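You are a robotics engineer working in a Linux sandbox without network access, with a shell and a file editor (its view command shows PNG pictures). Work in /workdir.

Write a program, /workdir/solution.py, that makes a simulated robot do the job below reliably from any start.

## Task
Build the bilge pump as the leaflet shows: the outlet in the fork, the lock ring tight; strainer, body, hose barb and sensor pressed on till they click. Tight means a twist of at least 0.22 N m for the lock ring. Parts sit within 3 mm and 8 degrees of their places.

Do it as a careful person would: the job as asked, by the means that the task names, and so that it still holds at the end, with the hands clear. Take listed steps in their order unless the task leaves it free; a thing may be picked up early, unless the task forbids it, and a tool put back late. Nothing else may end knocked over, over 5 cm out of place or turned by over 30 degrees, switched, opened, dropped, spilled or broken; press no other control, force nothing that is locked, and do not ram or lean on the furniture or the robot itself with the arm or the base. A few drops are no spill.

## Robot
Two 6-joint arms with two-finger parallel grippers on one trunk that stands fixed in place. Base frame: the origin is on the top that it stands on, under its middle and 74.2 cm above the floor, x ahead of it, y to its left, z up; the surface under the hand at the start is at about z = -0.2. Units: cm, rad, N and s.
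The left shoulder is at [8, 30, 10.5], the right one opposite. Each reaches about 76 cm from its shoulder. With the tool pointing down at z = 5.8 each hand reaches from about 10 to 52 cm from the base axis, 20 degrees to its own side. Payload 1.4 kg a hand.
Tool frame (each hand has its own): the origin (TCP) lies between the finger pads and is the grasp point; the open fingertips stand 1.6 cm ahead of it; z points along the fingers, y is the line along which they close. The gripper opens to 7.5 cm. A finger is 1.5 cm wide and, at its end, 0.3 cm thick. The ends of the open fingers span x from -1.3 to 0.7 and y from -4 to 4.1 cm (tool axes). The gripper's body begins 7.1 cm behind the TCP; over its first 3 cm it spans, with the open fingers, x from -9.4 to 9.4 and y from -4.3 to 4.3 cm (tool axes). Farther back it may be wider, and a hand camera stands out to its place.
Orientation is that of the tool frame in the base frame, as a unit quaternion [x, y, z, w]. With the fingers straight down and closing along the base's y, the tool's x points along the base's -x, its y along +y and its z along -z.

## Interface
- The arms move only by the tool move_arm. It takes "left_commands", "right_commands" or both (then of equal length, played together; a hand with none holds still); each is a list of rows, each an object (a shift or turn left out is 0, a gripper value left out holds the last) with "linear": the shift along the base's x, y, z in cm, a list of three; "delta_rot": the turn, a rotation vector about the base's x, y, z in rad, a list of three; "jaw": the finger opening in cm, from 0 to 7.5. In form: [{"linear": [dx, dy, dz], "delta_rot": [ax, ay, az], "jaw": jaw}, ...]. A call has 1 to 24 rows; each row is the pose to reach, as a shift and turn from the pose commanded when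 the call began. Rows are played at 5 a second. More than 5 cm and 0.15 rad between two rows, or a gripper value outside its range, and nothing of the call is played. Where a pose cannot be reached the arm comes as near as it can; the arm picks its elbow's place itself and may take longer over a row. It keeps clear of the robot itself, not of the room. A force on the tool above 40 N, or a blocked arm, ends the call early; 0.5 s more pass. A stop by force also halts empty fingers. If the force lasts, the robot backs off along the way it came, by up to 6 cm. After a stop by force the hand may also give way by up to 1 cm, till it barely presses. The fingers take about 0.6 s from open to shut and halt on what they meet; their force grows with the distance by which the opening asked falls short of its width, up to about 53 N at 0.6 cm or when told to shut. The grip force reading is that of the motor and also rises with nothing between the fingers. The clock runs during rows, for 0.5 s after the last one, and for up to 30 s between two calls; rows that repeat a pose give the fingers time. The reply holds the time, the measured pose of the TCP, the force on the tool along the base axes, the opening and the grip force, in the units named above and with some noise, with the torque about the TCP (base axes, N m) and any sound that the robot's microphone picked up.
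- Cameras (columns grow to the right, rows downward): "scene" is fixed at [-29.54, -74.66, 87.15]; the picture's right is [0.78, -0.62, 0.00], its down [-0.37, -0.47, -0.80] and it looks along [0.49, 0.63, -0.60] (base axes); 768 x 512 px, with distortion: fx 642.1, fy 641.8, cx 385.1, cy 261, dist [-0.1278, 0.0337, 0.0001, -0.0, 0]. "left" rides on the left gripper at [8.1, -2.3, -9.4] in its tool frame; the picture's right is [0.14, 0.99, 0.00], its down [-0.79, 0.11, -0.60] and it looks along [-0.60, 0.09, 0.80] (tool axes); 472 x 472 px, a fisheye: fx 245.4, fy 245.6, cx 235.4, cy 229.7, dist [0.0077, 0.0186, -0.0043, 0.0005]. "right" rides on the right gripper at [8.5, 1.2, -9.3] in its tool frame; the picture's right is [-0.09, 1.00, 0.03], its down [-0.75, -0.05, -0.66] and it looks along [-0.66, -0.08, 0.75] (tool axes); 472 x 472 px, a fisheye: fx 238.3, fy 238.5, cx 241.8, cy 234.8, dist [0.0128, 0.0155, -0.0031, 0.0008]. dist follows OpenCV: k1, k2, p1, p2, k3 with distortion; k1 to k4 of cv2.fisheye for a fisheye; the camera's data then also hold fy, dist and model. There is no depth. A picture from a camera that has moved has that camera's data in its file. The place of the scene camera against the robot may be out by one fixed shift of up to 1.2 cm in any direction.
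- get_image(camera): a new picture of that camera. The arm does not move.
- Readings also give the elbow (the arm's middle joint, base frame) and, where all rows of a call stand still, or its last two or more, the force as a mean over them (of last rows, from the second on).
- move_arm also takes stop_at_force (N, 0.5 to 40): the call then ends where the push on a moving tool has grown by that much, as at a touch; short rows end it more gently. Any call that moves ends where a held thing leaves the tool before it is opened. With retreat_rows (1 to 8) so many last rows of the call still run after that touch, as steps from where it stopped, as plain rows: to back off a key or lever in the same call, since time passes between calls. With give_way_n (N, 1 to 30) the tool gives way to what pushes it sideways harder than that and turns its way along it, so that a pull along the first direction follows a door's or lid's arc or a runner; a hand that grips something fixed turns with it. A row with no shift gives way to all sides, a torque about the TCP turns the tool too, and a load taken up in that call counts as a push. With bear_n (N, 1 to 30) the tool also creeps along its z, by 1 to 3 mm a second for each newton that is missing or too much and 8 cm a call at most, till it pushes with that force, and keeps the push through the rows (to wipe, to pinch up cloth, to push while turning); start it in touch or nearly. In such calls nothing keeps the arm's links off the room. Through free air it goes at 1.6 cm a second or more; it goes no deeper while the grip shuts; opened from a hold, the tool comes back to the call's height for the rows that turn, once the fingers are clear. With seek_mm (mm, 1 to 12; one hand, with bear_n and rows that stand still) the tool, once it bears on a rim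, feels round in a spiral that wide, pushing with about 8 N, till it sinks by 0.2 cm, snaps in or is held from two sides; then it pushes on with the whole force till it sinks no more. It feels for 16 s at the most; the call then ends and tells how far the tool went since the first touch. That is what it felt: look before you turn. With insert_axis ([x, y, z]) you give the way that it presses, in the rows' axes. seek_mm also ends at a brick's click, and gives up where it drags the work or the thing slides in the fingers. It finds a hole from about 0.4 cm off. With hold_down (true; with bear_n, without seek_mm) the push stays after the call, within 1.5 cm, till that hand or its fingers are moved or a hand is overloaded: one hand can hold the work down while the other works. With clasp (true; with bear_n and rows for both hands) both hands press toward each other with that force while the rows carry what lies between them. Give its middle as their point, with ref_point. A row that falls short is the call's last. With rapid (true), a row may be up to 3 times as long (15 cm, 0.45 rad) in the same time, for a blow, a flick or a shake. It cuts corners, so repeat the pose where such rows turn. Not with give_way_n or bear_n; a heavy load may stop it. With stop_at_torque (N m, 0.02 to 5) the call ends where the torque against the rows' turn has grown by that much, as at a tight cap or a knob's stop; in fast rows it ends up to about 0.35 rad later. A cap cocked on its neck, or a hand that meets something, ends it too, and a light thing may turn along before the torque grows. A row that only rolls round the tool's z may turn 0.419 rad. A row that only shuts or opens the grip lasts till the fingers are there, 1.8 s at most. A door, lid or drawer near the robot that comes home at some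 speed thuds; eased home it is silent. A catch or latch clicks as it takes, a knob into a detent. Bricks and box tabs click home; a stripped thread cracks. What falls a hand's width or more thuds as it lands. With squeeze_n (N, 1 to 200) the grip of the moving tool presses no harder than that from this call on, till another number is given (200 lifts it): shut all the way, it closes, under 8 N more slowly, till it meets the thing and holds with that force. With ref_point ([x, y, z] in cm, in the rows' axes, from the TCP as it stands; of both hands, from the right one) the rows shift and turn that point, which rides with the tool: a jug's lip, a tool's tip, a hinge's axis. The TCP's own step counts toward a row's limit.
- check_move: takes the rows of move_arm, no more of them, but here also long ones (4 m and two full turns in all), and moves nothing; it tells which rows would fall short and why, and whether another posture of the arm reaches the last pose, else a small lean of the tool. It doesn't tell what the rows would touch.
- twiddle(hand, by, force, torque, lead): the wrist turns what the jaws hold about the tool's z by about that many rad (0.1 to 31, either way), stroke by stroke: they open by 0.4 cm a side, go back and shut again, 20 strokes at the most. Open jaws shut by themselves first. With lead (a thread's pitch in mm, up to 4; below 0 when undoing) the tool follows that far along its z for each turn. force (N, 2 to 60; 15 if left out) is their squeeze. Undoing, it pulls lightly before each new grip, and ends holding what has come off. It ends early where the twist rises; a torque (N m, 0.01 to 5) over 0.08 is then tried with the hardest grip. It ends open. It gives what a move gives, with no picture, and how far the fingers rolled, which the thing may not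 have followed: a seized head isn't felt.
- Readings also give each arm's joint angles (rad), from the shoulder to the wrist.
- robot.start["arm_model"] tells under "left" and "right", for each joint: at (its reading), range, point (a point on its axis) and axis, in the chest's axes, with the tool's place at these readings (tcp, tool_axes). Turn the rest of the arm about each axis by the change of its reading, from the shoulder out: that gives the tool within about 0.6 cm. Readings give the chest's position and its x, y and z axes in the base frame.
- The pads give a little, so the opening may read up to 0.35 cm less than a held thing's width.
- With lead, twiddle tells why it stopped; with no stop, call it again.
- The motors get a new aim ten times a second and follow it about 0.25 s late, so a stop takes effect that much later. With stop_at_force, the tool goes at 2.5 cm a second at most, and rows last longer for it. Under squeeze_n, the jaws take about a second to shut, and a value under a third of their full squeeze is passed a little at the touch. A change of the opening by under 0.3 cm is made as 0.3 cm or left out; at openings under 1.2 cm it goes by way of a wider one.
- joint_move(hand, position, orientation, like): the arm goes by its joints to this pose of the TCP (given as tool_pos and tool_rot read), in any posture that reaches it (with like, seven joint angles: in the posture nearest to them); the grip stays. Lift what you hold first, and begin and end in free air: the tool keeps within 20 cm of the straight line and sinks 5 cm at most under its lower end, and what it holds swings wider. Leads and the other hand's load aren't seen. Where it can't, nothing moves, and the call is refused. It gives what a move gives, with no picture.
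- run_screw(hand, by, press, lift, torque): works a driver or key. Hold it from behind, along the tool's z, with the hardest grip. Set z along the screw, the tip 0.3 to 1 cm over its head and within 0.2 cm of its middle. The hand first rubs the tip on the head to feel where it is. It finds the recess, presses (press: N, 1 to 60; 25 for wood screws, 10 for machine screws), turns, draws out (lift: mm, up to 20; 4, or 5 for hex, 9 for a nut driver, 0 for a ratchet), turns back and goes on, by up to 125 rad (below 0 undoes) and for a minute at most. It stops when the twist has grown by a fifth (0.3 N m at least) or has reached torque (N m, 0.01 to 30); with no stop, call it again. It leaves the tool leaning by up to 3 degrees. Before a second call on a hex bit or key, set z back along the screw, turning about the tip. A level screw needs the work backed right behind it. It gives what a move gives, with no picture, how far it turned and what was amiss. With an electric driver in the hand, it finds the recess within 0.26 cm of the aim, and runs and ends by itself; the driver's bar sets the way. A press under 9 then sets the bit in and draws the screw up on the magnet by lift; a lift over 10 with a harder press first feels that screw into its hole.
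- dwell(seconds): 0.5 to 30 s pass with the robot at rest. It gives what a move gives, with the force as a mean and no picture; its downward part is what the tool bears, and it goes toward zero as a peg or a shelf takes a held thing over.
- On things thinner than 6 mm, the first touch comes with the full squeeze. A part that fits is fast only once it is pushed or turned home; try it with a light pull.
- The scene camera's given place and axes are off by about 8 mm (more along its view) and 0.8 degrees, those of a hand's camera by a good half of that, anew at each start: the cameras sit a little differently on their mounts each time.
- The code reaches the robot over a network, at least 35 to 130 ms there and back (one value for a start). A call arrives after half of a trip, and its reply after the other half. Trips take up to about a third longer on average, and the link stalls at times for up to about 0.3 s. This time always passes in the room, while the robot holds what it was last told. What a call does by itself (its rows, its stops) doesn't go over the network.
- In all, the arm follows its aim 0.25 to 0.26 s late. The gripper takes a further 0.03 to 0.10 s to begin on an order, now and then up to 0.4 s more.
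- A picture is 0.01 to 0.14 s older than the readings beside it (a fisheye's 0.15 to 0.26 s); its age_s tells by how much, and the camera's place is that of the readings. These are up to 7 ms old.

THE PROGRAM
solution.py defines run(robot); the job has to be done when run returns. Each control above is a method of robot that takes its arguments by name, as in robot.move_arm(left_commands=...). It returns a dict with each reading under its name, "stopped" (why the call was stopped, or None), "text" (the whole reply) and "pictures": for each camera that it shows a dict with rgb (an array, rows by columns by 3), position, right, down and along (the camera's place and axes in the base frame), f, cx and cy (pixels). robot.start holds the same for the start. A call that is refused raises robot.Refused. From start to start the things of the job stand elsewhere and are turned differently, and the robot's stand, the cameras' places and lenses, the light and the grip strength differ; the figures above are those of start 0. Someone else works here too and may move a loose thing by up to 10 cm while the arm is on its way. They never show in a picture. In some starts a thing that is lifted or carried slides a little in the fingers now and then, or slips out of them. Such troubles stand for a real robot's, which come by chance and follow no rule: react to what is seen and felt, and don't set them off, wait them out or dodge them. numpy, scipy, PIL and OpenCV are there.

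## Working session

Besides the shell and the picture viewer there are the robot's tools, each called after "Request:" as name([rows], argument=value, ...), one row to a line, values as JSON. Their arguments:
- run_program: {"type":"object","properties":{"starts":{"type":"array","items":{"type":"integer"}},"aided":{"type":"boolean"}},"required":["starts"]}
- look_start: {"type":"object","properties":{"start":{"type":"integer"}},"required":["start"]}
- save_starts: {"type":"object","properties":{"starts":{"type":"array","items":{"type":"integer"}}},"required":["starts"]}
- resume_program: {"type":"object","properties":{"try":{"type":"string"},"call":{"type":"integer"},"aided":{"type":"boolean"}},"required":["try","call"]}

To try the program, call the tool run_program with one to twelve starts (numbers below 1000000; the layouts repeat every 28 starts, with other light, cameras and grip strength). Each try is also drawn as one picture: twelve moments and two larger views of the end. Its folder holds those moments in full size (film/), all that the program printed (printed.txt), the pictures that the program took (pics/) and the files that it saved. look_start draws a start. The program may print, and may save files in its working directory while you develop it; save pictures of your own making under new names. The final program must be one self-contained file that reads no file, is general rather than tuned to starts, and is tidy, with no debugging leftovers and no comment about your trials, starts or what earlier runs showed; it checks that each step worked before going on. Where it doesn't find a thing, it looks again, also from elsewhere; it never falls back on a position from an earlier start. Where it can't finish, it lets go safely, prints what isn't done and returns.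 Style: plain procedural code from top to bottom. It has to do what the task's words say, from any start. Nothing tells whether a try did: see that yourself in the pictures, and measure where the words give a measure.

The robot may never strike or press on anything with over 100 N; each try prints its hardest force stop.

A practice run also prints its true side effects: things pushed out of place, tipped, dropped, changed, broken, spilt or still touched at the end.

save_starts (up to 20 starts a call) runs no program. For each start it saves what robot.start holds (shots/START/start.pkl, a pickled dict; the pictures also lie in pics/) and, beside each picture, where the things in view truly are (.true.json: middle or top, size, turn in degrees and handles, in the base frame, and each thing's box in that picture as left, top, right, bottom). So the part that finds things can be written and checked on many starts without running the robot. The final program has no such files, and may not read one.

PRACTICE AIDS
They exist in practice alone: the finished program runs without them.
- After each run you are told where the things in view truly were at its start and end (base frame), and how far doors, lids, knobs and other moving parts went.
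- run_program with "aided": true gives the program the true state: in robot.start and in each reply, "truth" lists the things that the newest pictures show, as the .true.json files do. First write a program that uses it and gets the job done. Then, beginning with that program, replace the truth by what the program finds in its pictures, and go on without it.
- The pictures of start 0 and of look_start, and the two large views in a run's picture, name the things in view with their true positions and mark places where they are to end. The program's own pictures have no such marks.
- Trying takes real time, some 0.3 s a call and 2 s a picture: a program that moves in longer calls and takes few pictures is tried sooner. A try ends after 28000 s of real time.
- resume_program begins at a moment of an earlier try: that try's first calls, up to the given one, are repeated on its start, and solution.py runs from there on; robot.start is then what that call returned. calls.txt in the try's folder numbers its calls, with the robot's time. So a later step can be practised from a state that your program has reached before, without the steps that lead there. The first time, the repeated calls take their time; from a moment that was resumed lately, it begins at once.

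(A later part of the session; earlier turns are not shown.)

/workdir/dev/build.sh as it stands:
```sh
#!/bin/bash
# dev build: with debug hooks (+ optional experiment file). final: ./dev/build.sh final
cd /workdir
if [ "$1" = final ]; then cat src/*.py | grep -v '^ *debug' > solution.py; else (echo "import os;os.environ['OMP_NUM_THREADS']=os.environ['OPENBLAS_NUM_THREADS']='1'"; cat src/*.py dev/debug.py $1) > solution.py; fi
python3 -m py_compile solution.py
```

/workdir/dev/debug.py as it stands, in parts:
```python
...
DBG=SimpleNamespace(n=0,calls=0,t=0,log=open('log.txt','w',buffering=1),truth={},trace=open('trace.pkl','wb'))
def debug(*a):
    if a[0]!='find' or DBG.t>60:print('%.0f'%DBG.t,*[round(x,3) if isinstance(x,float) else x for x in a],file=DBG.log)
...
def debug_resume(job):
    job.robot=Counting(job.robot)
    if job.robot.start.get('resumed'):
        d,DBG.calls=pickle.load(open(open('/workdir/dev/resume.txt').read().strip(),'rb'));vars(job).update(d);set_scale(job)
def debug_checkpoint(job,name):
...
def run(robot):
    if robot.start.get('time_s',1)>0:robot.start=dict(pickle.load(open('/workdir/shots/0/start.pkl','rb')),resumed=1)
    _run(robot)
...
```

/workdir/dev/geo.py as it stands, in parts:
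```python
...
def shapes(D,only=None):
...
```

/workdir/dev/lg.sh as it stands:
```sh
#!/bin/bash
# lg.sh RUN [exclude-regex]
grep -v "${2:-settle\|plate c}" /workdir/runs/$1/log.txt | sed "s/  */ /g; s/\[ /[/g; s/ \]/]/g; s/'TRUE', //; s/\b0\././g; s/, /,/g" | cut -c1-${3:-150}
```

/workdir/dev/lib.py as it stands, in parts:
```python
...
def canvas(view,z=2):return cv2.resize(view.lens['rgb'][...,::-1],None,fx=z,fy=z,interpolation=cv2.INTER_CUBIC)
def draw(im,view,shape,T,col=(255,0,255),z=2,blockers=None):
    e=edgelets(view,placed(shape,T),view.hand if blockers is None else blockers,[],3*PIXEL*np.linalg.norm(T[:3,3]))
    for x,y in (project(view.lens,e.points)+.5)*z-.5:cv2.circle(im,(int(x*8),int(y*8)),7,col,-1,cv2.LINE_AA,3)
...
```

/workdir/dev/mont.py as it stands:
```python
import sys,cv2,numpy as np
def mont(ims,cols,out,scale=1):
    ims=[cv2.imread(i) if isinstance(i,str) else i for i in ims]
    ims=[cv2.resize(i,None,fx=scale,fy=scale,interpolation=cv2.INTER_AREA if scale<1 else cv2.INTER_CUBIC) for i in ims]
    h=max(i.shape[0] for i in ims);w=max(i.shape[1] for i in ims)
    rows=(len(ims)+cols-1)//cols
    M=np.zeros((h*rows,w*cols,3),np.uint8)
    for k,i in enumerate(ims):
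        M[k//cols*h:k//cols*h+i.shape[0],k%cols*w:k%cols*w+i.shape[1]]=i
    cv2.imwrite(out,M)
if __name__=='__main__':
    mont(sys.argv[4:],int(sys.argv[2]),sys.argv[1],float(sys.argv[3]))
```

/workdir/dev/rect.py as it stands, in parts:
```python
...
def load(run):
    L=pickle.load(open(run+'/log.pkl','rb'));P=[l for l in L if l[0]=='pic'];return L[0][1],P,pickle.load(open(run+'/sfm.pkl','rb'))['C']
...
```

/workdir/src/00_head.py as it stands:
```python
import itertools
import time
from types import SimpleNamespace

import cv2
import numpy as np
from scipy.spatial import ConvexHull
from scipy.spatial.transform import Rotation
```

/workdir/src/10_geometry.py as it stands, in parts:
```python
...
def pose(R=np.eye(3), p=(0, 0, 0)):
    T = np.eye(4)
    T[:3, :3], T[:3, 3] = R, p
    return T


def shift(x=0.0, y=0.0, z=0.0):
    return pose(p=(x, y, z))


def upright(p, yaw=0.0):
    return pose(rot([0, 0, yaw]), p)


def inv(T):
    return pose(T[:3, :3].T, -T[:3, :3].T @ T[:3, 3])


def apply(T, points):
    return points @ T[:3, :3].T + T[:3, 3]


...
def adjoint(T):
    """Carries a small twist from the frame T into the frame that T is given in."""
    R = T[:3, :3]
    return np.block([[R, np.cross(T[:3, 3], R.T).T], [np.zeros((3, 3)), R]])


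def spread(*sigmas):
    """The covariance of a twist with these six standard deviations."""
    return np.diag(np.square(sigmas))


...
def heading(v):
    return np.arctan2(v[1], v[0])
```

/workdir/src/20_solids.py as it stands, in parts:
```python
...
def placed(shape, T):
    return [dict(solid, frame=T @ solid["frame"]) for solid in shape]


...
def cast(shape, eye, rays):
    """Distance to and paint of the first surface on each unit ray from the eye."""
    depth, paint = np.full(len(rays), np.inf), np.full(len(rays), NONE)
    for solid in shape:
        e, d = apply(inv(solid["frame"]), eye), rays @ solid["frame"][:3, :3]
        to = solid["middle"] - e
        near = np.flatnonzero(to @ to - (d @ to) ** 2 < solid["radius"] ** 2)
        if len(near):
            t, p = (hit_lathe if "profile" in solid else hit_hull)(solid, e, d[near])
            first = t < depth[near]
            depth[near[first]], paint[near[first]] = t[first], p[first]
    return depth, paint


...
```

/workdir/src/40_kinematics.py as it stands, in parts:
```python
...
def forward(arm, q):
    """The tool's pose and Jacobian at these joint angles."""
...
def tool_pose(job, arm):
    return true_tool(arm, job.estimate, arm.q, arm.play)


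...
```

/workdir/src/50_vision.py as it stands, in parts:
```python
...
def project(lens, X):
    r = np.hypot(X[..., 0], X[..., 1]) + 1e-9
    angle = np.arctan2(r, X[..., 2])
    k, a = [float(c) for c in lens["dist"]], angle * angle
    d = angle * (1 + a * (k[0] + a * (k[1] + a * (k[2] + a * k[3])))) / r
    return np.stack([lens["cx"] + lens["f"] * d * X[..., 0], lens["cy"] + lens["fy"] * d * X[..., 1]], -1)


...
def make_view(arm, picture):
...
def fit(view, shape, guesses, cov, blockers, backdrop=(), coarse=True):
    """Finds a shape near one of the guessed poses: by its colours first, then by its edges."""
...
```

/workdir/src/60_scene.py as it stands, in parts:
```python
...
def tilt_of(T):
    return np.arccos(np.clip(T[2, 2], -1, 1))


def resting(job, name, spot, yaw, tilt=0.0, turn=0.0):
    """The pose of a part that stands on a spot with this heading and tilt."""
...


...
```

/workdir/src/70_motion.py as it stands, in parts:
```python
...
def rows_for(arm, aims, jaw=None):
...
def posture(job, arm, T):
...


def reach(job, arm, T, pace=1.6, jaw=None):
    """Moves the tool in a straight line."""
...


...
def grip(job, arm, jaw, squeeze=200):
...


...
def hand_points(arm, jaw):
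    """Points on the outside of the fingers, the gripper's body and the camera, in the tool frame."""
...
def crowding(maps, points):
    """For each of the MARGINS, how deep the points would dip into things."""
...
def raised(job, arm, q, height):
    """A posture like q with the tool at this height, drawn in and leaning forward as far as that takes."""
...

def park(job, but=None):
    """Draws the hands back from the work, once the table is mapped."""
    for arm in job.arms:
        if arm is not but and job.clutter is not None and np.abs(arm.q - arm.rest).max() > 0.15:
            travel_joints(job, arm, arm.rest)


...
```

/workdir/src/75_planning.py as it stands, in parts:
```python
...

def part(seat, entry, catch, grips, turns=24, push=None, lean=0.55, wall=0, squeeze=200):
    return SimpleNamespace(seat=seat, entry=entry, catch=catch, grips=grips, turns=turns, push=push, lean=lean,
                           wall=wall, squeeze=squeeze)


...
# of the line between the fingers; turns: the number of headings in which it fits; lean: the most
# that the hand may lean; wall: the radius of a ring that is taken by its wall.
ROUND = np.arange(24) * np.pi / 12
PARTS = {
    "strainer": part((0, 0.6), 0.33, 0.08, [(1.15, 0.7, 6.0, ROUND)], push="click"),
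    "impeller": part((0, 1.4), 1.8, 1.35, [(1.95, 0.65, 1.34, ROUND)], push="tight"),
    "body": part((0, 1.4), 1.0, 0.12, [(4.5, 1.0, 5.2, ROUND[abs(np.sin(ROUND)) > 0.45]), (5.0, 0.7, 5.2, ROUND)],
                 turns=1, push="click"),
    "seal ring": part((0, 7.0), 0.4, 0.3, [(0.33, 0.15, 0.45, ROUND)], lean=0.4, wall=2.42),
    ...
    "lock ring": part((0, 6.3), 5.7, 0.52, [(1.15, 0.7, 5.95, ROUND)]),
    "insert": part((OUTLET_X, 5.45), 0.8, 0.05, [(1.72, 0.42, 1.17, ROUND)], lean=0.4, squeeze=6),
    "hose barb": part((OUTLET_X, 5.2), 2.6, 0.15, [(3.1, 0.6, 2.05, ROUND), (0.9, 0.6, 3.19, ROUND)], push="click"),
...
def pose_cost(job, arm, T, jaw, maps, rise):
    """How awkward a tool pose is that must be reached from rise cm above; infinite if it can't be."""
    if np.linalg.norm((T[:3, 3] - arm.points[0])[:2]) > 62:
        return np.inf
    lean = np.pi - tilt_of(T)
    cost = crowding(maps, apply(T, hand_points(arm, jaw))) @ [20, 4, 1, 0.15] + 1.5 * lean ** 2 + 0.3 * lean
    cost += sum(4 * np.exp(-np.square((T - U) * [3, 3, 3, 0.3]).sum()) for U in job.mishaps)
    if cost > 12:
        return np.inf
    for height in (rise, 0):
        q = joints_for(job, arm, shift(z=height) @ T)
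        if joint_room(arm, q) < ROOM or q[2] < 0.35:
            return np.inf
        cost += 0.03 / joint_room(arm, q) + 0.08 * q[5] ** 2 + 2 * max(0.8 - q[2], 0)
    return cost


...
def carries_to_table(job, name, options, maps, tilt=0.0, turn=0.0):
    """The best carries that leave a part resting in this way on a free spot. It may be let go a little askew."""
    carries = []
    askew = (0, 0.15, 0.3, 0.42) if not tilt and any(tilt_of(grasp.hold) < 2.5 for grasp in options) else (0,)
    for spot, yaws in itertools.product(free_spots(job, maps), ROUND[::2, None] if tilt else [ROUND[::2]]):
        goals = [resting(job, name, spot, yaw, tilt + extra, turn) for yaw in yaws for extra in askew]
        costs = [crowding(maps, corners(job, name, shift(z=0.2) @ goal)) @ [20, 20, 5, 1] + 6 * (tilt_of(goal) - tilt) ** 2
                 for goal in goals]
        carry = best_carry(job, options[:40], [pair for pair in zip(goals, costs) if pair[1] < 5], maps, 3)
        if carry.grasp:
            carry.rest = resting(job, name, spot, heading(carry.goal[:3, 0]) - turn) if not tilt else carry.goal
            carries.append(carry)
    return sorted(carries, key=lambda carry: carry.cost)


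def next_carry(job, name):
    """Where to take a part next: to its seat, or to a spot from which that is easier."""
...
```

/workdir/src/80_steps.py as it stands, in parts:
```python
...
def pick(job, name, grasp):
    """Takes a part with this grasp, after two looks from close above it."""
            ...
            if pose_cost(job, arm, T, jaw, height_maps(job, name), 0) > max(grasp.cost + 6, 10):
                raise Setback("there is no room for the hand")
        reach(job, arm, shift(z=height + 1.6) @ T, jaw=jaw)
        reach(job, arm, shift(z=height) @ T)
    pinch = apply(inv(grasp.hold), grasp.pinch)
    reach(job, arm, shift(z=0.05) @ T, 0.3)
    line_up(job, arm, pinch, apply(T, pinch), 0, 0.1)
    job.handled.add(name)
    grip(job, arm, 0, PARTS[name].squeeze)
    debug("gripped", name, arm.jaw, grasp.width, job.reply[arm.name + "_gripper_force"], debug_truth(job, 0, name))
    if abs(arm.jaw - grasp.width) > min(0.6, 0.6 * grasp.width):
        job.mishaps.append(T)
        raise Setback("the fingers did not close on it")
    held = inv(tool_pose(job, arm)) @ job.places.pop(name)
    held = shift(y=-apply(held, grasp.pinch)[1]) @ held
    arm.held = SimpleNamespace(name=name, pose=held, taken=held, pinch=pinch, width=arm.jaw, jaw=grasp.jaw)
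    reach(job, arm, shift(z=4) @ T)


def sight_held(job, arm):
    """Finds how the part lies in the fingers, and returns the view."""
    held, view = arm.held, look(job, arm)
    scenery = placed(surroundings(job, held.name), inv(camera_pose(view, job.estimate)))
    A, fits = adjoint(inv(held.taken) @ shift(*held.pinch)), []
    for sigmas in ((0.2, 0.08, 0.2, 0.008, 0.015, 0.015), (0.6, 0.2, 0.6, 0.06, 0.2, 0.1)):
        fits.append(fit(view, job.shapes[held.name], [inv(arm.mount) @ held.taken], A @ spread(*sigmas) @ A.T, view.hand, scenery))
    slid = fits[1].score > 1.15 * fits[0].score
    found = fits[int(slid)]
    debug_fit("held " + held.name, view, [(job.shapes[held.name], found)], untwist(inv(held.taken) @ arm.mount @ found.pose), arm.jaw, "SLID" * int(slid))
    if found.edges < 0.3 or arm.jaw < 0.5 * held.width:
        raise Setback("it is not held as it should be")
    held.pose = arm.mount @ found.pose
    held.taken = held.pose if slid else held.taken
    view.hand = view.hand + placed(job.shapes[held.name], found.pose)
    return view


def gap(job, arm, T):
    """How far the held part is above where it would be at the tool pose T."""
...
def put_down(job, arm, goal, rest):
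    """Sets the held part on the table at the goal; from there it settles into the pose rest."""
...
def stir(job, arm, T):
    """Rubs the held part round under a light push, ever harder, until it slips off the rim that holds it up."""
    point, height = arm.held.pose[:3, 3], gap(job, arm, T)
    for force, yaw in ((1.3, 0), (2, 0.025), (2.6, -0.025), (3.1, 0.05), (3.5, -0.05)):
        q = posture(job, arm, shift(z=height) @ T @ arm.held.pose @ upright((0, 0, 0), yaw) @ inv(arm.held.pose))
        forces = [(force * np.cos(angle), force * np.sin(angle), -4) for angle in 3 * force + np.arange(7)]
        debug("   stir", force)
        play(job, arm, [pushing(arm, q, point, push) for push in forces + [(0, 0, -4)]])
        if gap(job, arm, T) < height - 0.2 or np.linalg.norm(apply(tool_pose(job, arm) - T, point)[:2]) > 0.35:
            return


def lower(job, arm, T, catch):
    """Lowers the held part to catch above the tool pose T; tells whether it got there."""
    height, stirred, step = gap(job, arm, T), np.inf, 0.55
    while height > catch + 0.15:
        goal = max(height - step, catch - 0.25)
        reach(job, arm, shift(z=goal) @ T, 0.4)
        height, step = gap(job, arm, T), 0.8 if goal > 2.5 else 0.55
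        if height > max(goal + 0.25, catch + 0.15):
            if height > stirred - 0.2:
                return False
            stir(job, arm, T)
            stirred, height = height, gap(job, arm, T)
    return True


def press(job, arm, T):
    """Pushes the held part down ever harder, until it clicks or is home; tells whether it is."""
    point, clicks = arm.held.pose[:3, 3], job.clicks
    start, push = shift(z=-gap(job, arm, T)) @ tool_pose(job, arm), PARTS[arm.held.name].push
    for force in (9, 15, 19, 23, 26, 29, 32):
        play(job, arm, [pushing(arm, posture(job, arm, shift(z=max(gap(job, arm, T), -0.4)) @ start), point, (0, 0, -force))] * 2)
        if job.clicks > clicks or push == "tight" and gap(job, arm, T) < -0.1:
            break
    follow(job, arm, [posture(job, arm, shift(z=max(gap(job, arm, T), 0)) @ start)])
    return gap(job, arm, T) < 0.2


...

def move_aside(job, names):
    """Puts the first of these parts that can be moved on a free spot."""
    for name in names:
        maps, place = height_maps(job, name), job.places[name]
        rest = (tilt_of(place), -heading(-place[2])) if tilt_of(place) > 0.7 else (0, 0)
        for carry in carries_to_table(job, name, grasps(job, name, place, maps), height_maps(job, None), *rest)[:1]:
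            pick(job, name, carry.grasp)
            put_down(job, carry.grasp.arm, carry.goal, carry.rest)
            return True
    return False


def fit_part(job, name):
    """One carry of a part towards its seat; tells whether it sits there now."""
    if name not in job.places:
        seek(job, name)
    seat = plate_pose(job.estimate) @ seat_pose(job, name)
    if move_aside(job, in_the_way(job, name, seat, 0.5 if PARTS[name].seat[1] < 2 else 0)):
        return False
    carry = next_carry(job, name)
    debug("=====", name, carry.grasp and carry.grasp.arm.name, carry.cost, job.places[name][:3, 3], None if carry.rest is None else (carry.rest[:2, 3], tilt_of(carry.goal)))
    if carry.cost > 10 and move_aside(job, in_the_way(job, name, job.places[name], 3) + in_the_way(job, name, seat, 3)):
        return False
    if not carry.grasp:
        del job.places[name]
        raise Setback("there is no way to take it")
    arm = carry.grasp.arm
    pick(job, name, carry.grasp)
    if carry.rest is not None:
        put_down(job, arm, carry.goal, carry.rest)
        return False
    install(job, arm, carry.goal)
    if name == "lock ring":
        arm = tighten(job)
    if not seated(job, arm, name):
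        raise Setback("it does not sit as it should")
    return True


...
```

```bash
cd /workdir && python3 - <<'E'
p='src/10_geometry.py';s=open(p).read()
s=s.replace('''def inv(T):
    return pose(T[:3, :3].T, -T[:3, :3].T @ T[:3, 3])


''','');open(p,'w').write(s)
p='src/00_head.py';s=open(p).read()
s=s.replace("import numpy as np\n","import numpy as np\nfrom numpy.linalg import inv\n");open(p,'w').write(s)
p='src/20_solids.py';s=open(p).read()
s=s.replace('''        e, d = apply(inv(solid["frame"]), eye), rays @ solid["frame"][:3, :3]
        to = solid["middle"] - e
        near = np.flatnonzero(to @ to - (d @ to) ** 2 < solid["radius"] ** 2)''','''        T = inv(solid["frame"])
        e, d = apply(T, eye), rays @ T[:3, :3].T
        to = solid["middle"] - e
        near = np.flatnonzero(to @ to - (d @ to) ** 2 / np.einsum("ij,ij->i", d, d) < solid["radius"] ** 2)''');open(p,'w').write(s)
E
cat > dev/t3.py <<'E'
exec(open('dev/lib.py').read())
V,held,arm=pickle.load(open('runs/024_start10/V.pkl','rb'));job=SimpleNamespace(**pickle.load(open('runs/023_start10/ck279.pkl','rb'))[0])
ims=[]
for i,jaw in ((0,2.7),(2,1.03),(6,.99)):
    arm.jaw=jaw;view=make_view(arm,V[i]);R=pose(held[:3,:3]);best=[]
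    if i:
      yaw=heading(inv(held)[:3,1])-np.pi/2
      for sx in (1,1.03,1.06,1.09,1.12,1.15):
        row=[]
        for sy in (1,.97,.94,.91,.88,.85):
            S=upright((0,0,0),yaw)@np.diag([sx,sy,1,1])@upright((0,0,0),-yaw);sh=placed(job.shapes['insert'],S)
            f=fit(view,sh,[inv(arm.mount)@held],spread(.2,.2,.2,.008,.008,.008),view.hand,coarse=False);row.append('%.2f %s'%(f.edges,(arm.mount@f.pose-held)[[0,2],3].round(2)));best.append((f.edges,sh,f))
        print(sx,*row)
    im=canvas(view,8)
    c=(project(view.lens,apply(inv(arm.mount)@held,np.array([0,0,1.])))*8).astype(int)
    cr=lambda im:im[c[1]-250:c[1]+250,c[0]-250:c[0]+250][::-1,::-1].copy()
    ims.append(cr(im))
    if i:
        _,sh,f=max(best,key=lambda b:b[0]);draw(im,view,sh,f.pose,z=8)
    else:draw(im,view,job.shapes['insert'],inv(arm.mount)@held,z=8)
    ims.append(cr(im))
mont(ims[::2]+ims[1::2],3,'tmp/m.png')
E
OMP_NUM_THREADS=1 python3 dev/t3.py
```

```text
1 0.68 [-0.08  0.16] 0.74 [-0.03  0.1 ] 0.76 [0.01 0.05] 0.77 [ 0.07 -0.01] 0.75 [ 0.12 -0.07] 0.71 [ 0.15 -0.1 ]
1.03 0.67 [-0.11  0.2 ] 0.73 [-0.06  0.14] 0.77 [-0.02  0.09] 0.76 [0.04 0.03] 0.75 [ 0.08 -0.02] 0.72 [ 0.12 -0.07]
1.06 0.68 [-0.15  0.23] 0.73 [-0.1   0.17] 0.75 [-0.05  0.12] 0.76 [0.   0.06] 0.74 [0.05 0.01] 0.70 [ 0.08 -0.03]
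1.09 0.67 [-0.17  0.25] 0.71 [-0.12  0.19] 0.73 [-0.07  0.14] 0.73 [-0.03  0.08] 0.71 [0.01 0.04] 0.69 [0.05 0.01]
1.12 0.66 [-0.2   0.27] 0.71 [-0.15  0.21] 0.71 [-0.09  0.16] 0.72 [-0.05  0.11] 0.70 [-0.01  0.07] 0.67 [0.02 0.03]
1.15 0.64 [-0.21  0.29] 0.69 [-0.17  0.24] 0.69 [-0.12  0.18] 0.70 [-0.08  0.14] 0.69 [-0.04  0.09] 0.67 [-0.01  0.06]
1 0.62 [-0.1   0.19] 0.69 [-0.08  0.17] 0.74 [-0.04  0.11] 0.76 [0.01 0.06] 0.77 [ 0.07 -0.01] 0.74 [ 0.12 -0.06]
1.03 0.62 [-0.14  0.22] 0.69 [-0.1   0.18] 0.75 [-0.07  0.14] 0.76 [-0.01  0.08] 0.77 [0.04 0.02] 0.74 [ 0.08 -0.03]
1.06 0.62 [-0.18  0.26] 0.69 [-0.15  0.23] 0.74 [-0.1   0.17] 0.75 [-0.04  0.11] 0.75 [0.01 0.05] 0.73 [0.04 0.02]
1.09 0.60 [-0.19  0.26] 0.68 [-0.15  0.21] 0.72 [-0.12  0.19] 0.73 [-0.07  0.12] 0.73 [-0.02  0.08] 0.70 [0.01 0.04]
1.12 0.60 [-0.21  0.28] 0.67 [-0.18  0.25] 0.71 [-0.14  0.21] 0.72 [-0.09  0.15] 0.71 [-0.05  0.1 ] 0.69 [-0.02  0.07]
1.15 0.59 [-0.24  0.3 ] 0.66 [-0.2   0.27] 0.70 [-0.17  0.23] 0.70 [-0.12  0.17] 0.69 [-0.08  0.13] 0.67 [-0.04  0.1 ]
```

View /workdir/tmp/m.png

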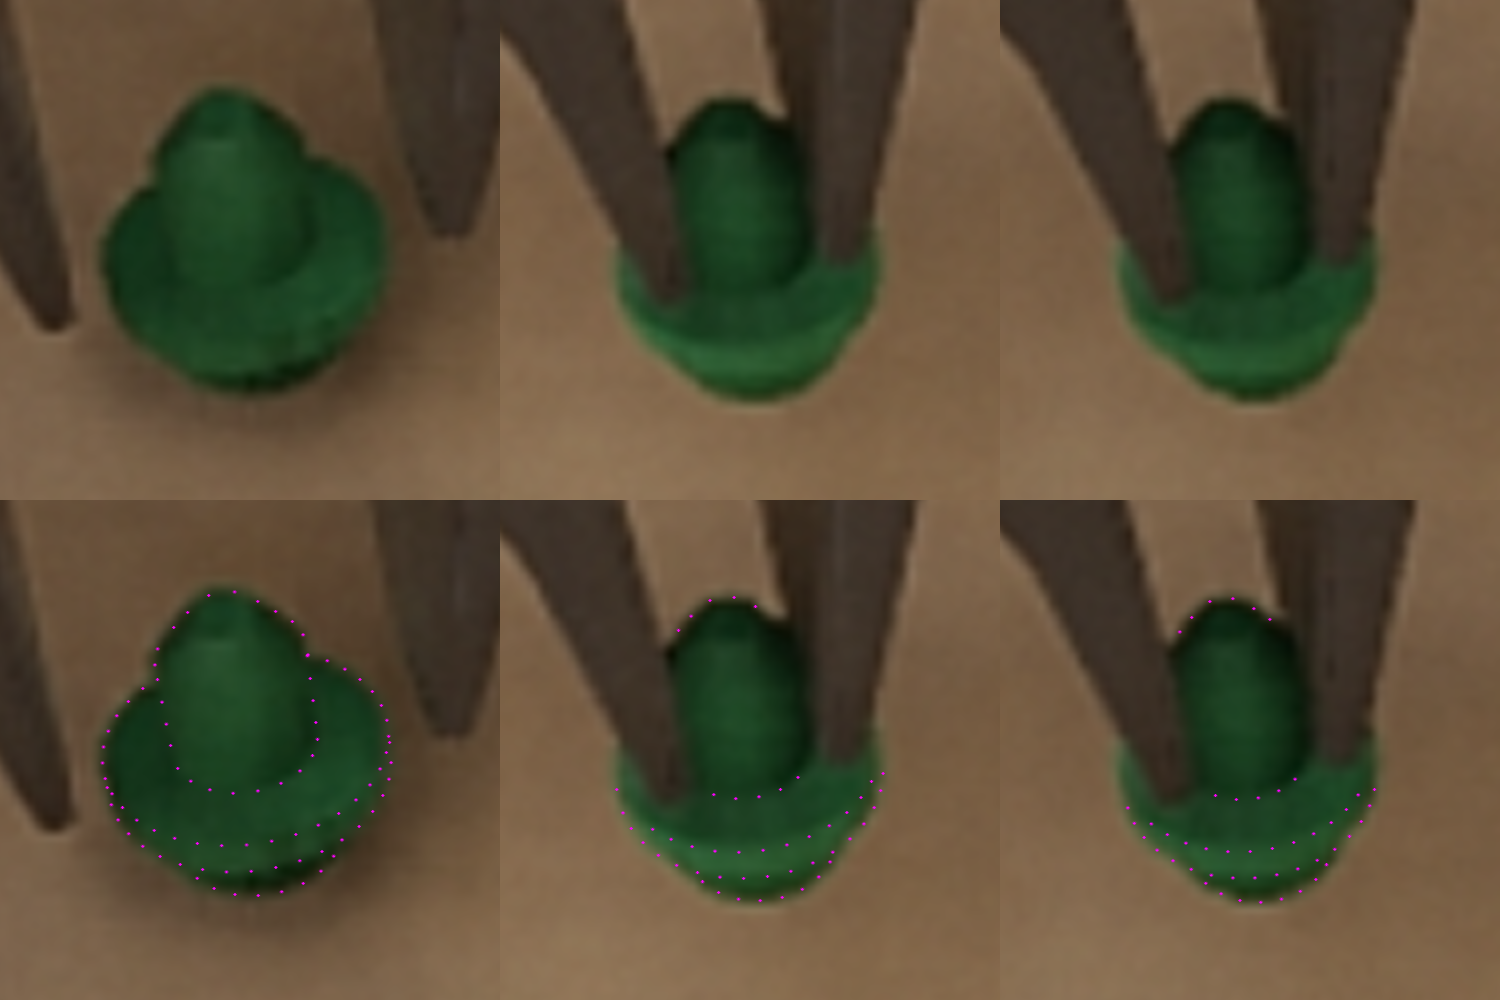

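```bash
cd /workdir && python3 - <<'E'
p='src/80_steps.py';s=open(p).read()
s=s.replace('''    A, fits = adjoint(inv(held.taken) @ shift(*held.pinch)), []
''','''    A, fits = adjoint(inv(held.taken) @ shift(*held.pinch)), []
    squash = np.clip(1 - arm.jaw / held.width, 0, 0.5) * PARTS[held.name].soft
    shape = placed(job.shapes[held.name], pose(np.eye(3) - squash * np.outer(held.taken[1, :3], held.taken[1, :3])))
''')
s=s.replace("fits.append(fit(view, job.shapes[held.name], [inv","fits.append(fit(view, shape, [inv")
s=s.replace('[(job.shapes[held.name], found)]','[(shape, found)]').replace("view.hand + placed(job.shapes[held.name], found.pose)","view.hand + placed(shape, found.pose)")
s=s.replace("width=arm.jaw, jaw=grasp.jaw","width=grasp.width, jaw=grasp.jaw")
s=s.replace("grip(job, arm, 0, PARTS[name].squeeze)","grip(job, arm, 0, 2 if PARTS[name].soft else 200)")
s=s.replace('''        if gap(job, arm, T) < height - 0.2 or np.linalg.norm(apply(tool_pose(job, arm) - T, point)[:2]) > 0.35:
            return
''','''        if np.linalg.norm(apply(tool_pose(job, arm) - T, point)[:2]) > 0.45:
            break
        if gap(job, arm, T) < height - 0.2:
            return True
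    return False
''').replace('''until it slips off the rim that holds it up."""''','''and tells whether it slipped off the rim that held it up."""''')
old=s[s.index("    height, stirred, step = gap"):s.index("def press(")]
s=s.replace(old,'''    height, step = gap(job, arm, T), 0.55
    while height > catch + 0.15:
        goal = max(height - step, catch - 0.25)
        reach(job, arm, shift(z=goal) @ T, 0.4)
        if gap(job, arm, T) > max(goal + 0.25, catch + 0.15) and (PARTS[arm.held.name].soft or not stir(job, arm, T)):
            return False
        height, step = gap(job, arm, T), 0.8 if goal > 2.5 else 0.55
    return True


''')
open(p,'w').write(s)
p='src/75_planning.py';s=open(p).read()
s=s.replace("wall=0, squeeze=200","wall=0, soft=False").replace("squeeze=squeeze","soft=soft").replace("[(1.72, 0.42, 1.17, ROUND)], lean=0.4, squeeze=6)","[(1.8, 0.36, 1.17, ROUND), (0.93, 0.4, 2.3, ROUND)], lean=0.4, soft=True)")
s=s.replace("wall: the radius of a ring that is taken by its wall.","wall: the radius of a ring that is taken by its wall; soft: it squashes.")
open(p,'w').write(s)
p='dev/debug.py';s=open(p).read()
s=s.replace('''d,DBG.calls=pickle.load(open(open('/workdir/dev/resume.txt').read().strip(),'rb'));''','''d,DBG.calls=min((pickle.load(open('/workdir/runs/'+f+'.pkl','rb')) for f in open('/workdir/dev/resume.txt').read().split()),key=lambda c:abs(c[0]['reply']['time_s']-job.robot.start['resumed']));''').replace("resumed=1","resumed=robot.start['time_s']")
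open(p,'w').write(s)
E
sed -i 's/| cut -c1/| uniq | cut -c1/' dev/lg.sh; echo 023_start10/ck279 023_start2/ck314 023_start3/ck290 > dev/resume.txt; dev/build.sh
```

```text
(no output)
```

Request:
resume_program(try="023_start10", call=279, aided=true)

```text
start 10: the program ran to its end; ended at 529 s after 138 calls; force stops 0; side effects: none; picture: runs/025_start10/film.png
truly, at the start (base frame, cm): impeller middle [13.8, 10.8, 1.1], turned -84.0 degrees; seal ring middle [48.1, 12.5, 0.1], turned -55.0 degrees; motor cartridge middle [16.9, -1.8, 2.9], turned 166.0 degrees; non-return insert middle [37.8, -7.8, 1.0], turned 103.0 degrees; strainer base middle [42.6, -13.5, 1.1], turned 90.0 degrees; pump body middle [37.1, 24.6, 2.7], turned -14.0 degrees; lock ring middle [27.2, 24.4, 0.8], turned -107.0 degrees; hose barb middle [37.0, -23.6, 1.2], turned 157.0 degrees; water level sensor middle [19.7, -15.0, 1.5], turned -60.0 degrees; red plug middle [38.0, -29.5, 0.6], turned -83.0 degrees; red plug middle [33.3, -41.7, 0.6], turned -126.0 degrees; red lead middle [25.5, -34.2, 0.1]; blue plug middle [34.5, -54.5, 0.6], turned -145.0 degrees; leaflet middle [64.3, 8.1, 13.5], turned -87.0 degrees
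truly, at the end (base frame, cm): motor cartridge middle [31.2, 11.6, 8.3], turned -162.0 degrees; strainer base middle [31.1, 11.6, 1.6], turned 122.0 degrees; pump body middle [31.2, 9.5, 4.1], turned -88.0 degrees; lock ring middle [31.1, 11.6, 7.0], turned -32.0 degrees; hose barb middle [31.4, 6.1, 7.0], turned 134.0 degrees; water level sensor middle [31.8, -0.5, 2.1], turned -87.0 degrees; red lead middle [25.5, -34.2, 0.1]; red plug middle [33.3, -41.7, 0.6], turned -126.0 degrees; red plug middle [38.0, -29.5, 0.6], turned -83.0 degrees; blue plug middle [34.5, -54.5, 0.6], turned -145.0 degrees
The hose barb: the arm fell short
Freeing the right hand: the arm fell short
The pump is built.
```

```bash
cd /workdir && dev/lg.sh 025_start10 | head -120
```

```text
357 CHECKPOINT 280 insert cpu 0
357 ===== insert right .815 [37.137 -7.353 -.277] None
364 #1 part insert c0.92 e0.86 n63 [-.14 -.071 .479] .01 .0
368 #2 part insert c0.92 e0.85 n73 [-.064 .065 -.021] .005 .001
374 gripped insert .87 1.122 38.1 ([37.7,-7.8,1.0],[-.2,2.1],102.0,0)
378 #3 held insert c0.86 e0.68 n50 [-.127 -.061 .094 .001 -.002 .] .87 
378 offset [.001 -.086 2.105] ([31.4,6.2,8.1],[6.9,9.3],91.0,1)
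379 #5 held insert c0.87 e0.68 n50 [-.12 -.058 .089 .001 -.002 .] .87 
379 offset [-.004 .09 1.563] ([31.7,6.3,7.7],[6.5,8.9],91.0,0)
384 gap [.004 .002 .908] -.3 ([31.6,6.2,7.1],[5.9,8.2],91.0,1)
385 gap [.109 .08 .894] 3.5 ([31.7,6.3,7.0],[5.8,8.1],91.0,0)
386 #7 held insert c0.88 e0.68 n49 [-.097 -.051 .07 .001 -.002 -.] .87 
386 offset [.051 .059 1.202] ([31.7,6.2,7.4],[6.3,8.6],91.0,0)
389 gap [.035 .055 .809] 3.8 ([31.6,6.3,7.0],[5.8,8.2],91.0,1)
390 gap [.136 -.038 .808] 3.4 ([31.6,6.2,7.0],[5.8,8.1],91.0,0)
391 #9 held insert c0.88 e0.67 n50 [-.108 -.048 .078 .002 -.002 -.] .87 
391 offset [.015 -.007 1.206] ([31.6,6.2,7.5],[6.3,8.6],91.0,0)
397 gap [-.052 -.083 .779] -.4 ([31.5,6.1,7.0],[5.8,8.1],92.0,1)
398 gap [-.074 -.115 .206] 2.4 ([31.4,6.1,6.3],[5.1,7.5],92.0,1)
399 gap [-.066 -.059 .094] 5.4 ([31.4,6.1,6.2],[5.0,7.4],92.0,1)
402 #11 seated insert c0.91 e0.80 n58 [.064 .005 -.09 .004 -.001 -.] ([31.4,6.1,6.2],[5.0,7.4],92.0,0)
404 CHECKPOINT 321 hose barb cpu 4
404 ===== hose barb right 6.311 [38.453 -23.882 1.661] (array([15.2,-7.8]),.42000000000000004)
409 #12 part hose barb c0.90 e0.74 n151 [.112 -.193 .475] .025 1.812
411 #13 part hose barb c0.86 e0.72 n156 [-.008 .044 -.021] .025 1.806
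416 gripped hose barb 2.93 3.065 55.1 ([37.0,-23.6,1.3],[-.7,3.3],158.0,103)
426 #14 held hose barb c0.64 e0.74 n134 [-.103 .035 -.02 -.004 -.004 .001] 2.93 
428 >> [('right hand out of reach,approached as far as the arm can',"row 2 (row 2: the arm would meet the robot's body; short by 1.2 cm and .0 rad)")]
428 SETBACK hose barb the arm fell short
430 >> [('right hand out of reach,approached as far as the arm can',"row 4 (row 4: the arm would meet the robot's body; short by .7 cm and .052 rad)")
434 #15 held hose barb c0.63 e0.69 n134 [-.104 .037 -.015 -.002 -.003 .] 2.93 
436 gap [.028 -.027 .573] 2.0 ([31.0,-15.0,2.8],[.2,5.4],149.0,24)
436 gap [-.006 -.042 .513] 4.3 ([31.0,-15.0,2.8],[.2,5.3],149.0,24)
437 gap [-.014 -.025 .493] 5.9 ([31.0,-15.0,2.8],[.2,5.3],149.0,24)
442 CHECKPOINT 348 hose barb cpu 7
442 ===== hose barb left .887 [30.4 -14.6 .254] None
453 #16 part hose barb c0.86 e0.71 n129 [-1.268 .961 -.06] -.053 .004
455 #17 part hose barb c0.80 e0.70 n149 [-.134 -.017 -.029] -.079 .003
463 gripped hose barb 1.67 1.97 54.4 ([29.6,-14.0,1.9],[-.2,4.1],145.0,0)
466 #18 held hose barb c0.70 e0.66 n127 [.003 -.005 -.044 .002 .008 .001] 1.67 
466 offset [-.139 .032 3.588] ([31.5,6.3,10.6],[8.5,12.8],134.0,1)
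468 #20 held hose barb c0.76 e0.63 n118 [-.034 .009 -.023 -. .007 .002] 1.67 
468 offset [-.051 .046 2.957] ([31.5,6.3,9.9],[7.8,12.1],134.0,0)
473 gap [-.033 -.006 2.294] -.2 ([31.5,6.2,9.3],[7.1,11.5],134.0,1)
474 gap [.013 .048 1.729] 2.4 ([31.5,6.3,8.7],[6.6,10.9],134.0,0)
475 gap [.106 -.001 1.423] 2.0 ([31.5,6.2,8.5],[6.3,10.6],134.0,0)
476 gap [.126 -.005 1.171] 2.1 ([31.6,6.2,8.2],[6.1,10.3],134.0,0)
476 stir 1.3
478 gap [-.135 .08 .992] -.6 ([31.3,6.3,8.0],[5.8,10.2],134.0,1)
478 stir 2
481 gap [-.141 .081 .953] 2.4 ([31.3,6.3,8.0],[5.8,10.1],136.0,1)
482 gap [-.044 -.1 .569] 1.6 ([31.4,6.2,7.6],[5.4,9.7],134.0,0)
483 gap [-.022 -.012 .13] .9 ([31.4,6.2,7.1],[5.0,9.3],134.0,0)
484 gap [-.123 .026 -.036] 4.6 ([31.4,6.2,7.1],[5.0,9.2],134.0,0)
485 gap [-.176 .118 -.139] 12.2 ([31.4,6.2,7.1],[4.9,9.2],134.0,0)
486 >> [('heard','snap')]
486 gap [-.236 .134 -.309] 16.0 ([31.4,6.1,7.0],[4.8,9.1],134.0,0)
487 gap [.014 -.071 .015] -1.8 ([31.4,6.2,7.0],[4.9,9.1],134.0,0)
490 #22 seated hose barb c0.88 e0.68 n118 [.007 -.117 .091 .004 -.011 .] ([31.4,6.1,7.0],[4.9,9.1],134.0,0)
492 CHECKPOINT 388 sensor cpu 11
492 ===== sensor right .532 [19.086 -14.812 .114] None
498 #23 part sensor c0.89 e0.79 n184 [.069 .018 .214] .096 .002
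501 #24 part sensor c0.90 e0.77 n200 [.014 .069 -.044] .049 .002
506 gripped sensor 3.0 3.055 54.8 ([19.8,-15.1,1.5],[-.2,3.3],-60.0,0)
510 #25 held sensor c0.86 e0.73 n195 [.002 -.028 -.002 -.008 .001 -.01] 3.0 
510 offset [.074 -.002 1.934] ([31.8,-.6,4.2],[2.4,6.0],-87.0,1)
512 #27 held sensor c0.85 e0.73 n195 [.002 -.03 -. -.008 . -.01] 3.0 
512 offset [.131 .086 1.161] ([31.9,-.7,3.4],[1.7,5.2],-87.0,0)
515 gap [.122 -.11 .882] 1.0 ([31.8,-.6,3.1],[1.4,4.9],-87.0,0)
516 gap [.114 -.015 .428] 2.4 ([31.9,-.6,2.7],[.9,4.4],-87.0,0)
517 gap [.064 .013 -.004] 2.7 ([31.8,-.6,2.3],[.5,4.0],-87.0,1)
518 gap [.046 -.049 -.072] 9.5 ([31.8,-.6,2.2],[.5,4.0],-87.0,1)
519 gap [.042 -.094 -.172] 13.8 ([31.8,-.6,2.2],[.5,4.0],-87.0,1)
520 >> [('heard','snap')]
520 gap [.052 -.101 -.312] 17.0 ([31.8,-.5,2.1],[.4,3.9],-87.0,0)
521 gap [.078 .098 -.018] -2.0 ([31.8,-.5,2.1],[.4,3.9],-87.0,0)
524 #29 seated sensor c0.89 e0.79 n175 [-.005 -.025 -.019 -.011 -.002 .] ([31.8,-.5,2.1],[.4,3.9],-87.0,0)
```

```bash
cd /workdir && cat > dev/t4.py <<'E'
exec(open('dev/lib.py').read())
np.set_printoptions(precision=1)
def trace(run):
    f=open(f'runs/{run}/trace.pkl','rb');L=[]
    while 1:
        try:L.append(pickle.load(f))
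        except EOFError:return L
if __name__=='__main__':
  job=SimpleNamespace(**pickle.load(open('runs/023_start10/ck279.pkl','rb'))[0]);arm=job.arms[1]
  print(apply(inv(arm.tool),arm.points))
  for t,A,_ in trace('025_start10'):
    if 424<t<431:
        T=forward(arm,A[1][0])[0];print(t,A[1][0],T[:3,3],T[:3,2]*10,T[:3,0]*10,apply(T,np.array([[-4.4,0,-10],[-4.4,0,-20]])).ravel())
E
python3 dev/t4.py; grep -n "check_move" -A3 runs/*/printed.txt | head -5; grep -rn "check_move" dev/*.py | head -3; grep -h "reach" runs/00*/printed.txt | cut -c1-400| head -5
```

```text
[[ 33.7  -0.7   6.4]
 [ 31.8  -0.6   2.3]
 [ 20.7  -0.2 -21.7]
 [ -4.4   0.1 -24. ]
 [ -8.3   0.  -16.6]
 [ -4.4   0.  -13.1]]
425.9 [ 1.9 -0.1  2.5  0.8  2.3 -1.5] [14.5 -8.4  4.8] [ 6.7  1.3 -7.3] [7.  2.4 6.7] [  4.7 -10.7   9.2  -1.9 -11.9  16.6]
427.6 [ 1.9 -0.   2.6  0.7  2.3 -1.5] [14.5 -8.4  4. ] [ 6.7  1.2 -7.3] [7.  2.4 6.7] [  4.8 -10.7   8.4  -1.9 -11.9  15.7]
428.4 [ 1.9 -0.1  2.5  0.8  2.3 -1.5] [14.6 -8.5  5.3] [ 6.7  1.2 -7.3] [7.  2.4 6.7] [  4.9 -10.8   9.7  -1.8 -12.   17. ]
430.0 [ 1.8 -0.2  2.4  1.1  2.3 -1.5] [15.9 -8.5 11. ] [ 6.8  0.7 -7.3] [7.1 1.9 6.8] [  6.  -10.   15.3  -0.8 -10.7  22.6]
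430.8 [ 1.8 -0.2  2.3  1.2  2.3 -1.5] [15.9 -8.4 12.6] [ 6.8  0.6 -7.3] [7.1 1.9 6.7] [  6.   -9.9  17.   -0.7 -10.6  24.3]
GO left [61, 0, 31] [0.    0.887 0.    0.462] 0.4134397506713867 ['stopped', 'text', 'time_s', 'left_tool_pos', 'left_tool_rot', 'left_wrist_force', 'left_torque', 'left_gripper_width', 'left_gripper_force', 'left_joint angles', 'left_elbow', 'left hand out of reach, approached as far as the arm can', 'right_tool_pos', 'right_tool_rot', 'right_wrist_force', 'right_torque', 'right_gripper_width', '
left hand out of reach, approached as far as the arm can: row 1 (row 1: the arm can't take that pose from this posture; short by 2.5 cm and 0.0 rad)
{'stopped': None, 'text': 'left hand would fall short: row 1 (row 1: the arm is stretched; short by 39.4 cm and 0.0 rad; no clear posture reaches the last pose from here)', 'left hand would fall short': 'row 1 (row 1: the arm is stretched; short by 39.4 cm and 0.0 rad; no clear posture reaches the last pose from here)', 'truth': [{'name': 'impeller', 'centre': [19.5, 14.2, 1.0], 'size': [3.3, 3.3,
!! None [('left hand out of reach, approached as far as the arm can', "row 4 (row 4: the arm would meet the robot's body; short by 0.3 cm and 0.035 rad)")]
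!! None [('right hand out of reach, approached as far as the arm can', "row 5 (row 5: the arm would meet the robot's body; short by 1.6 cm and 0.122 rad)")]
```

View /workdir/runs/025_start10/film.png

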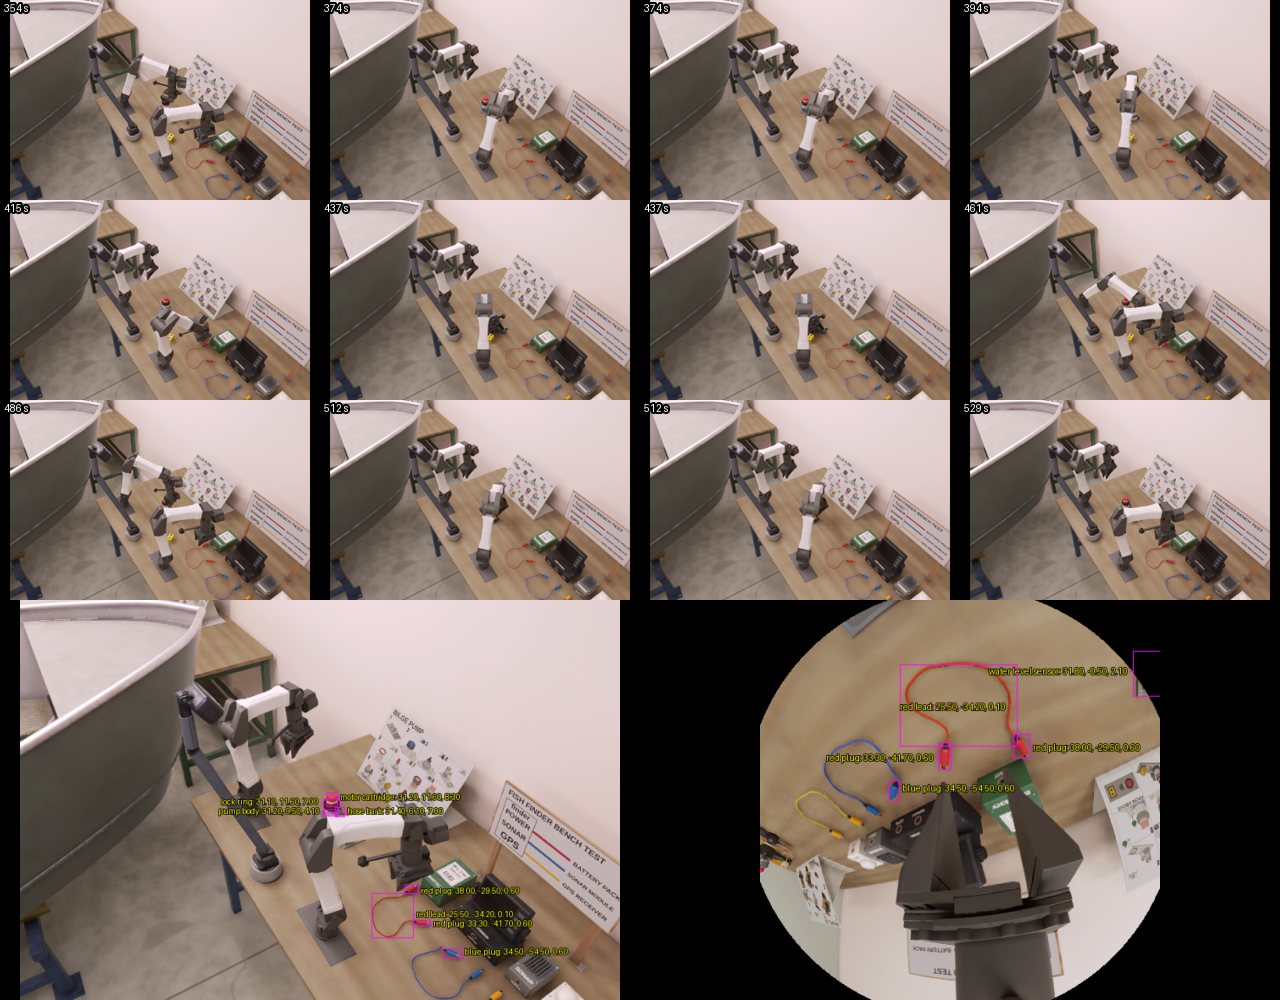

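```bash
cd /workdir && python3 - <<'E'
p='src/80_steps.py';s=open(p).read()
s=s.replace("arm.jaw / held.width, 0, 0.5)","arm.jaw / held.width, 0, 0.18)")
s=s.replace('''    grip(job, arm, 0, 2 if PARTS[name].soft else 200)
''','''    for squeeze in (3, 3) if PARTS[name].soft else (200,):
        grip(job, arm, 0, squeeze)
''')
s=s.replace('''    carry = next_carry(job, name)
    debug("====''','''    for _ in range(10):
        carry = next_carry(job, name)
        if not carry.grasp or feasible(job, name, carry):
            break
    debug("====''')
s=s.replace('''*rest)[:1]:
            pick(job, name, carry.grasp)
            put_down(job, carry.grasp.arm, carry.goal, carry.rest)
            return True
''','''*rest):
            if feasible(job, name, carry):
                pick(job, name, carry.grasp)
                put_down(job, carry.grasp.arm, carry.goal, carry.rest)
                return True
''')
s=s.replace('''*rest)[:1]:
                return put_down(job, arm, carry.goal, carry.rest)''','''*rest):
                if reachable(job, arm, carry.goal @ grasp.hold):
                    return put_down(job, arm, carry.goal, carry.rest)''')
s=s.replace('''def move_aside(''','''def feasible(job, name, carry):
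    return all(reachable(job, carry.grasp.arm, T @ carry.grasp.hold) for T in (job.places[name], carry.goal))


def move_aside(''')
open(p,'w').write(s)
p='src/70_motion.py';s=open(p).read()
s=s.replace('''def park(''','''def reachable(job, arm, T):
    """Asks the robot whether the tool can get to this pose, and notes the pose as a mishap if not."""
    goal = posture(job, arm, T)
    high = raised(job, arm, goal, 14)
    aims = np.r_[np.linspace(arm.aim, high, 11)[1:], np.linspace(high, goal, 5)[1:]]
    reply = job.robot.check_move(**{arm.name + "_commands": rows_for(arm, aims)})
    if arm.name + " hand would fall short" in reply:
        debug("unreachable", T[:3, 3], goal, reply["text"])
        job.mishaps.append(T)
        return False
    return True


def park(''')
open(p,'w').write(s)
p='src/75_planning.py';s=open(p).read()
s=s.replace('''    lean = np.pi - tilt_of(T)
    cost = crowding(maps, apply(T, hand_points(arm, jaw))) @ [20, 4, 1, 0.15] + 1.5 * lean ** 2 + 0.3 * lean
''','''    lean, points = np.pi - tilt_of(T), apply(T, hand_points(arm, jaw))
    cost = crowding(maps, points) @ [20, 4, 1, 0.15] + 1.5 * lean ** 2 + 0.3 * lean
    cost += 0.6 * max(10 - np.linalg.norm(points[:, :2], axis=1).min(), 0)  # near the trunk
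''')
s=s.replace('''            carry.rest = resting(job, name, spot, heading(carry.goal[:3, 0]) - turn) if not tilt else carry.goal''','''            carry.rest = carry.goal if tilt else upright(np.r_[carry.goal[:2, 3], spot[2]], heading(carry.goal[:, 0]))''')
open(p,'w').write(s)
E
dev/build.sh
```

```text
(no output)
```

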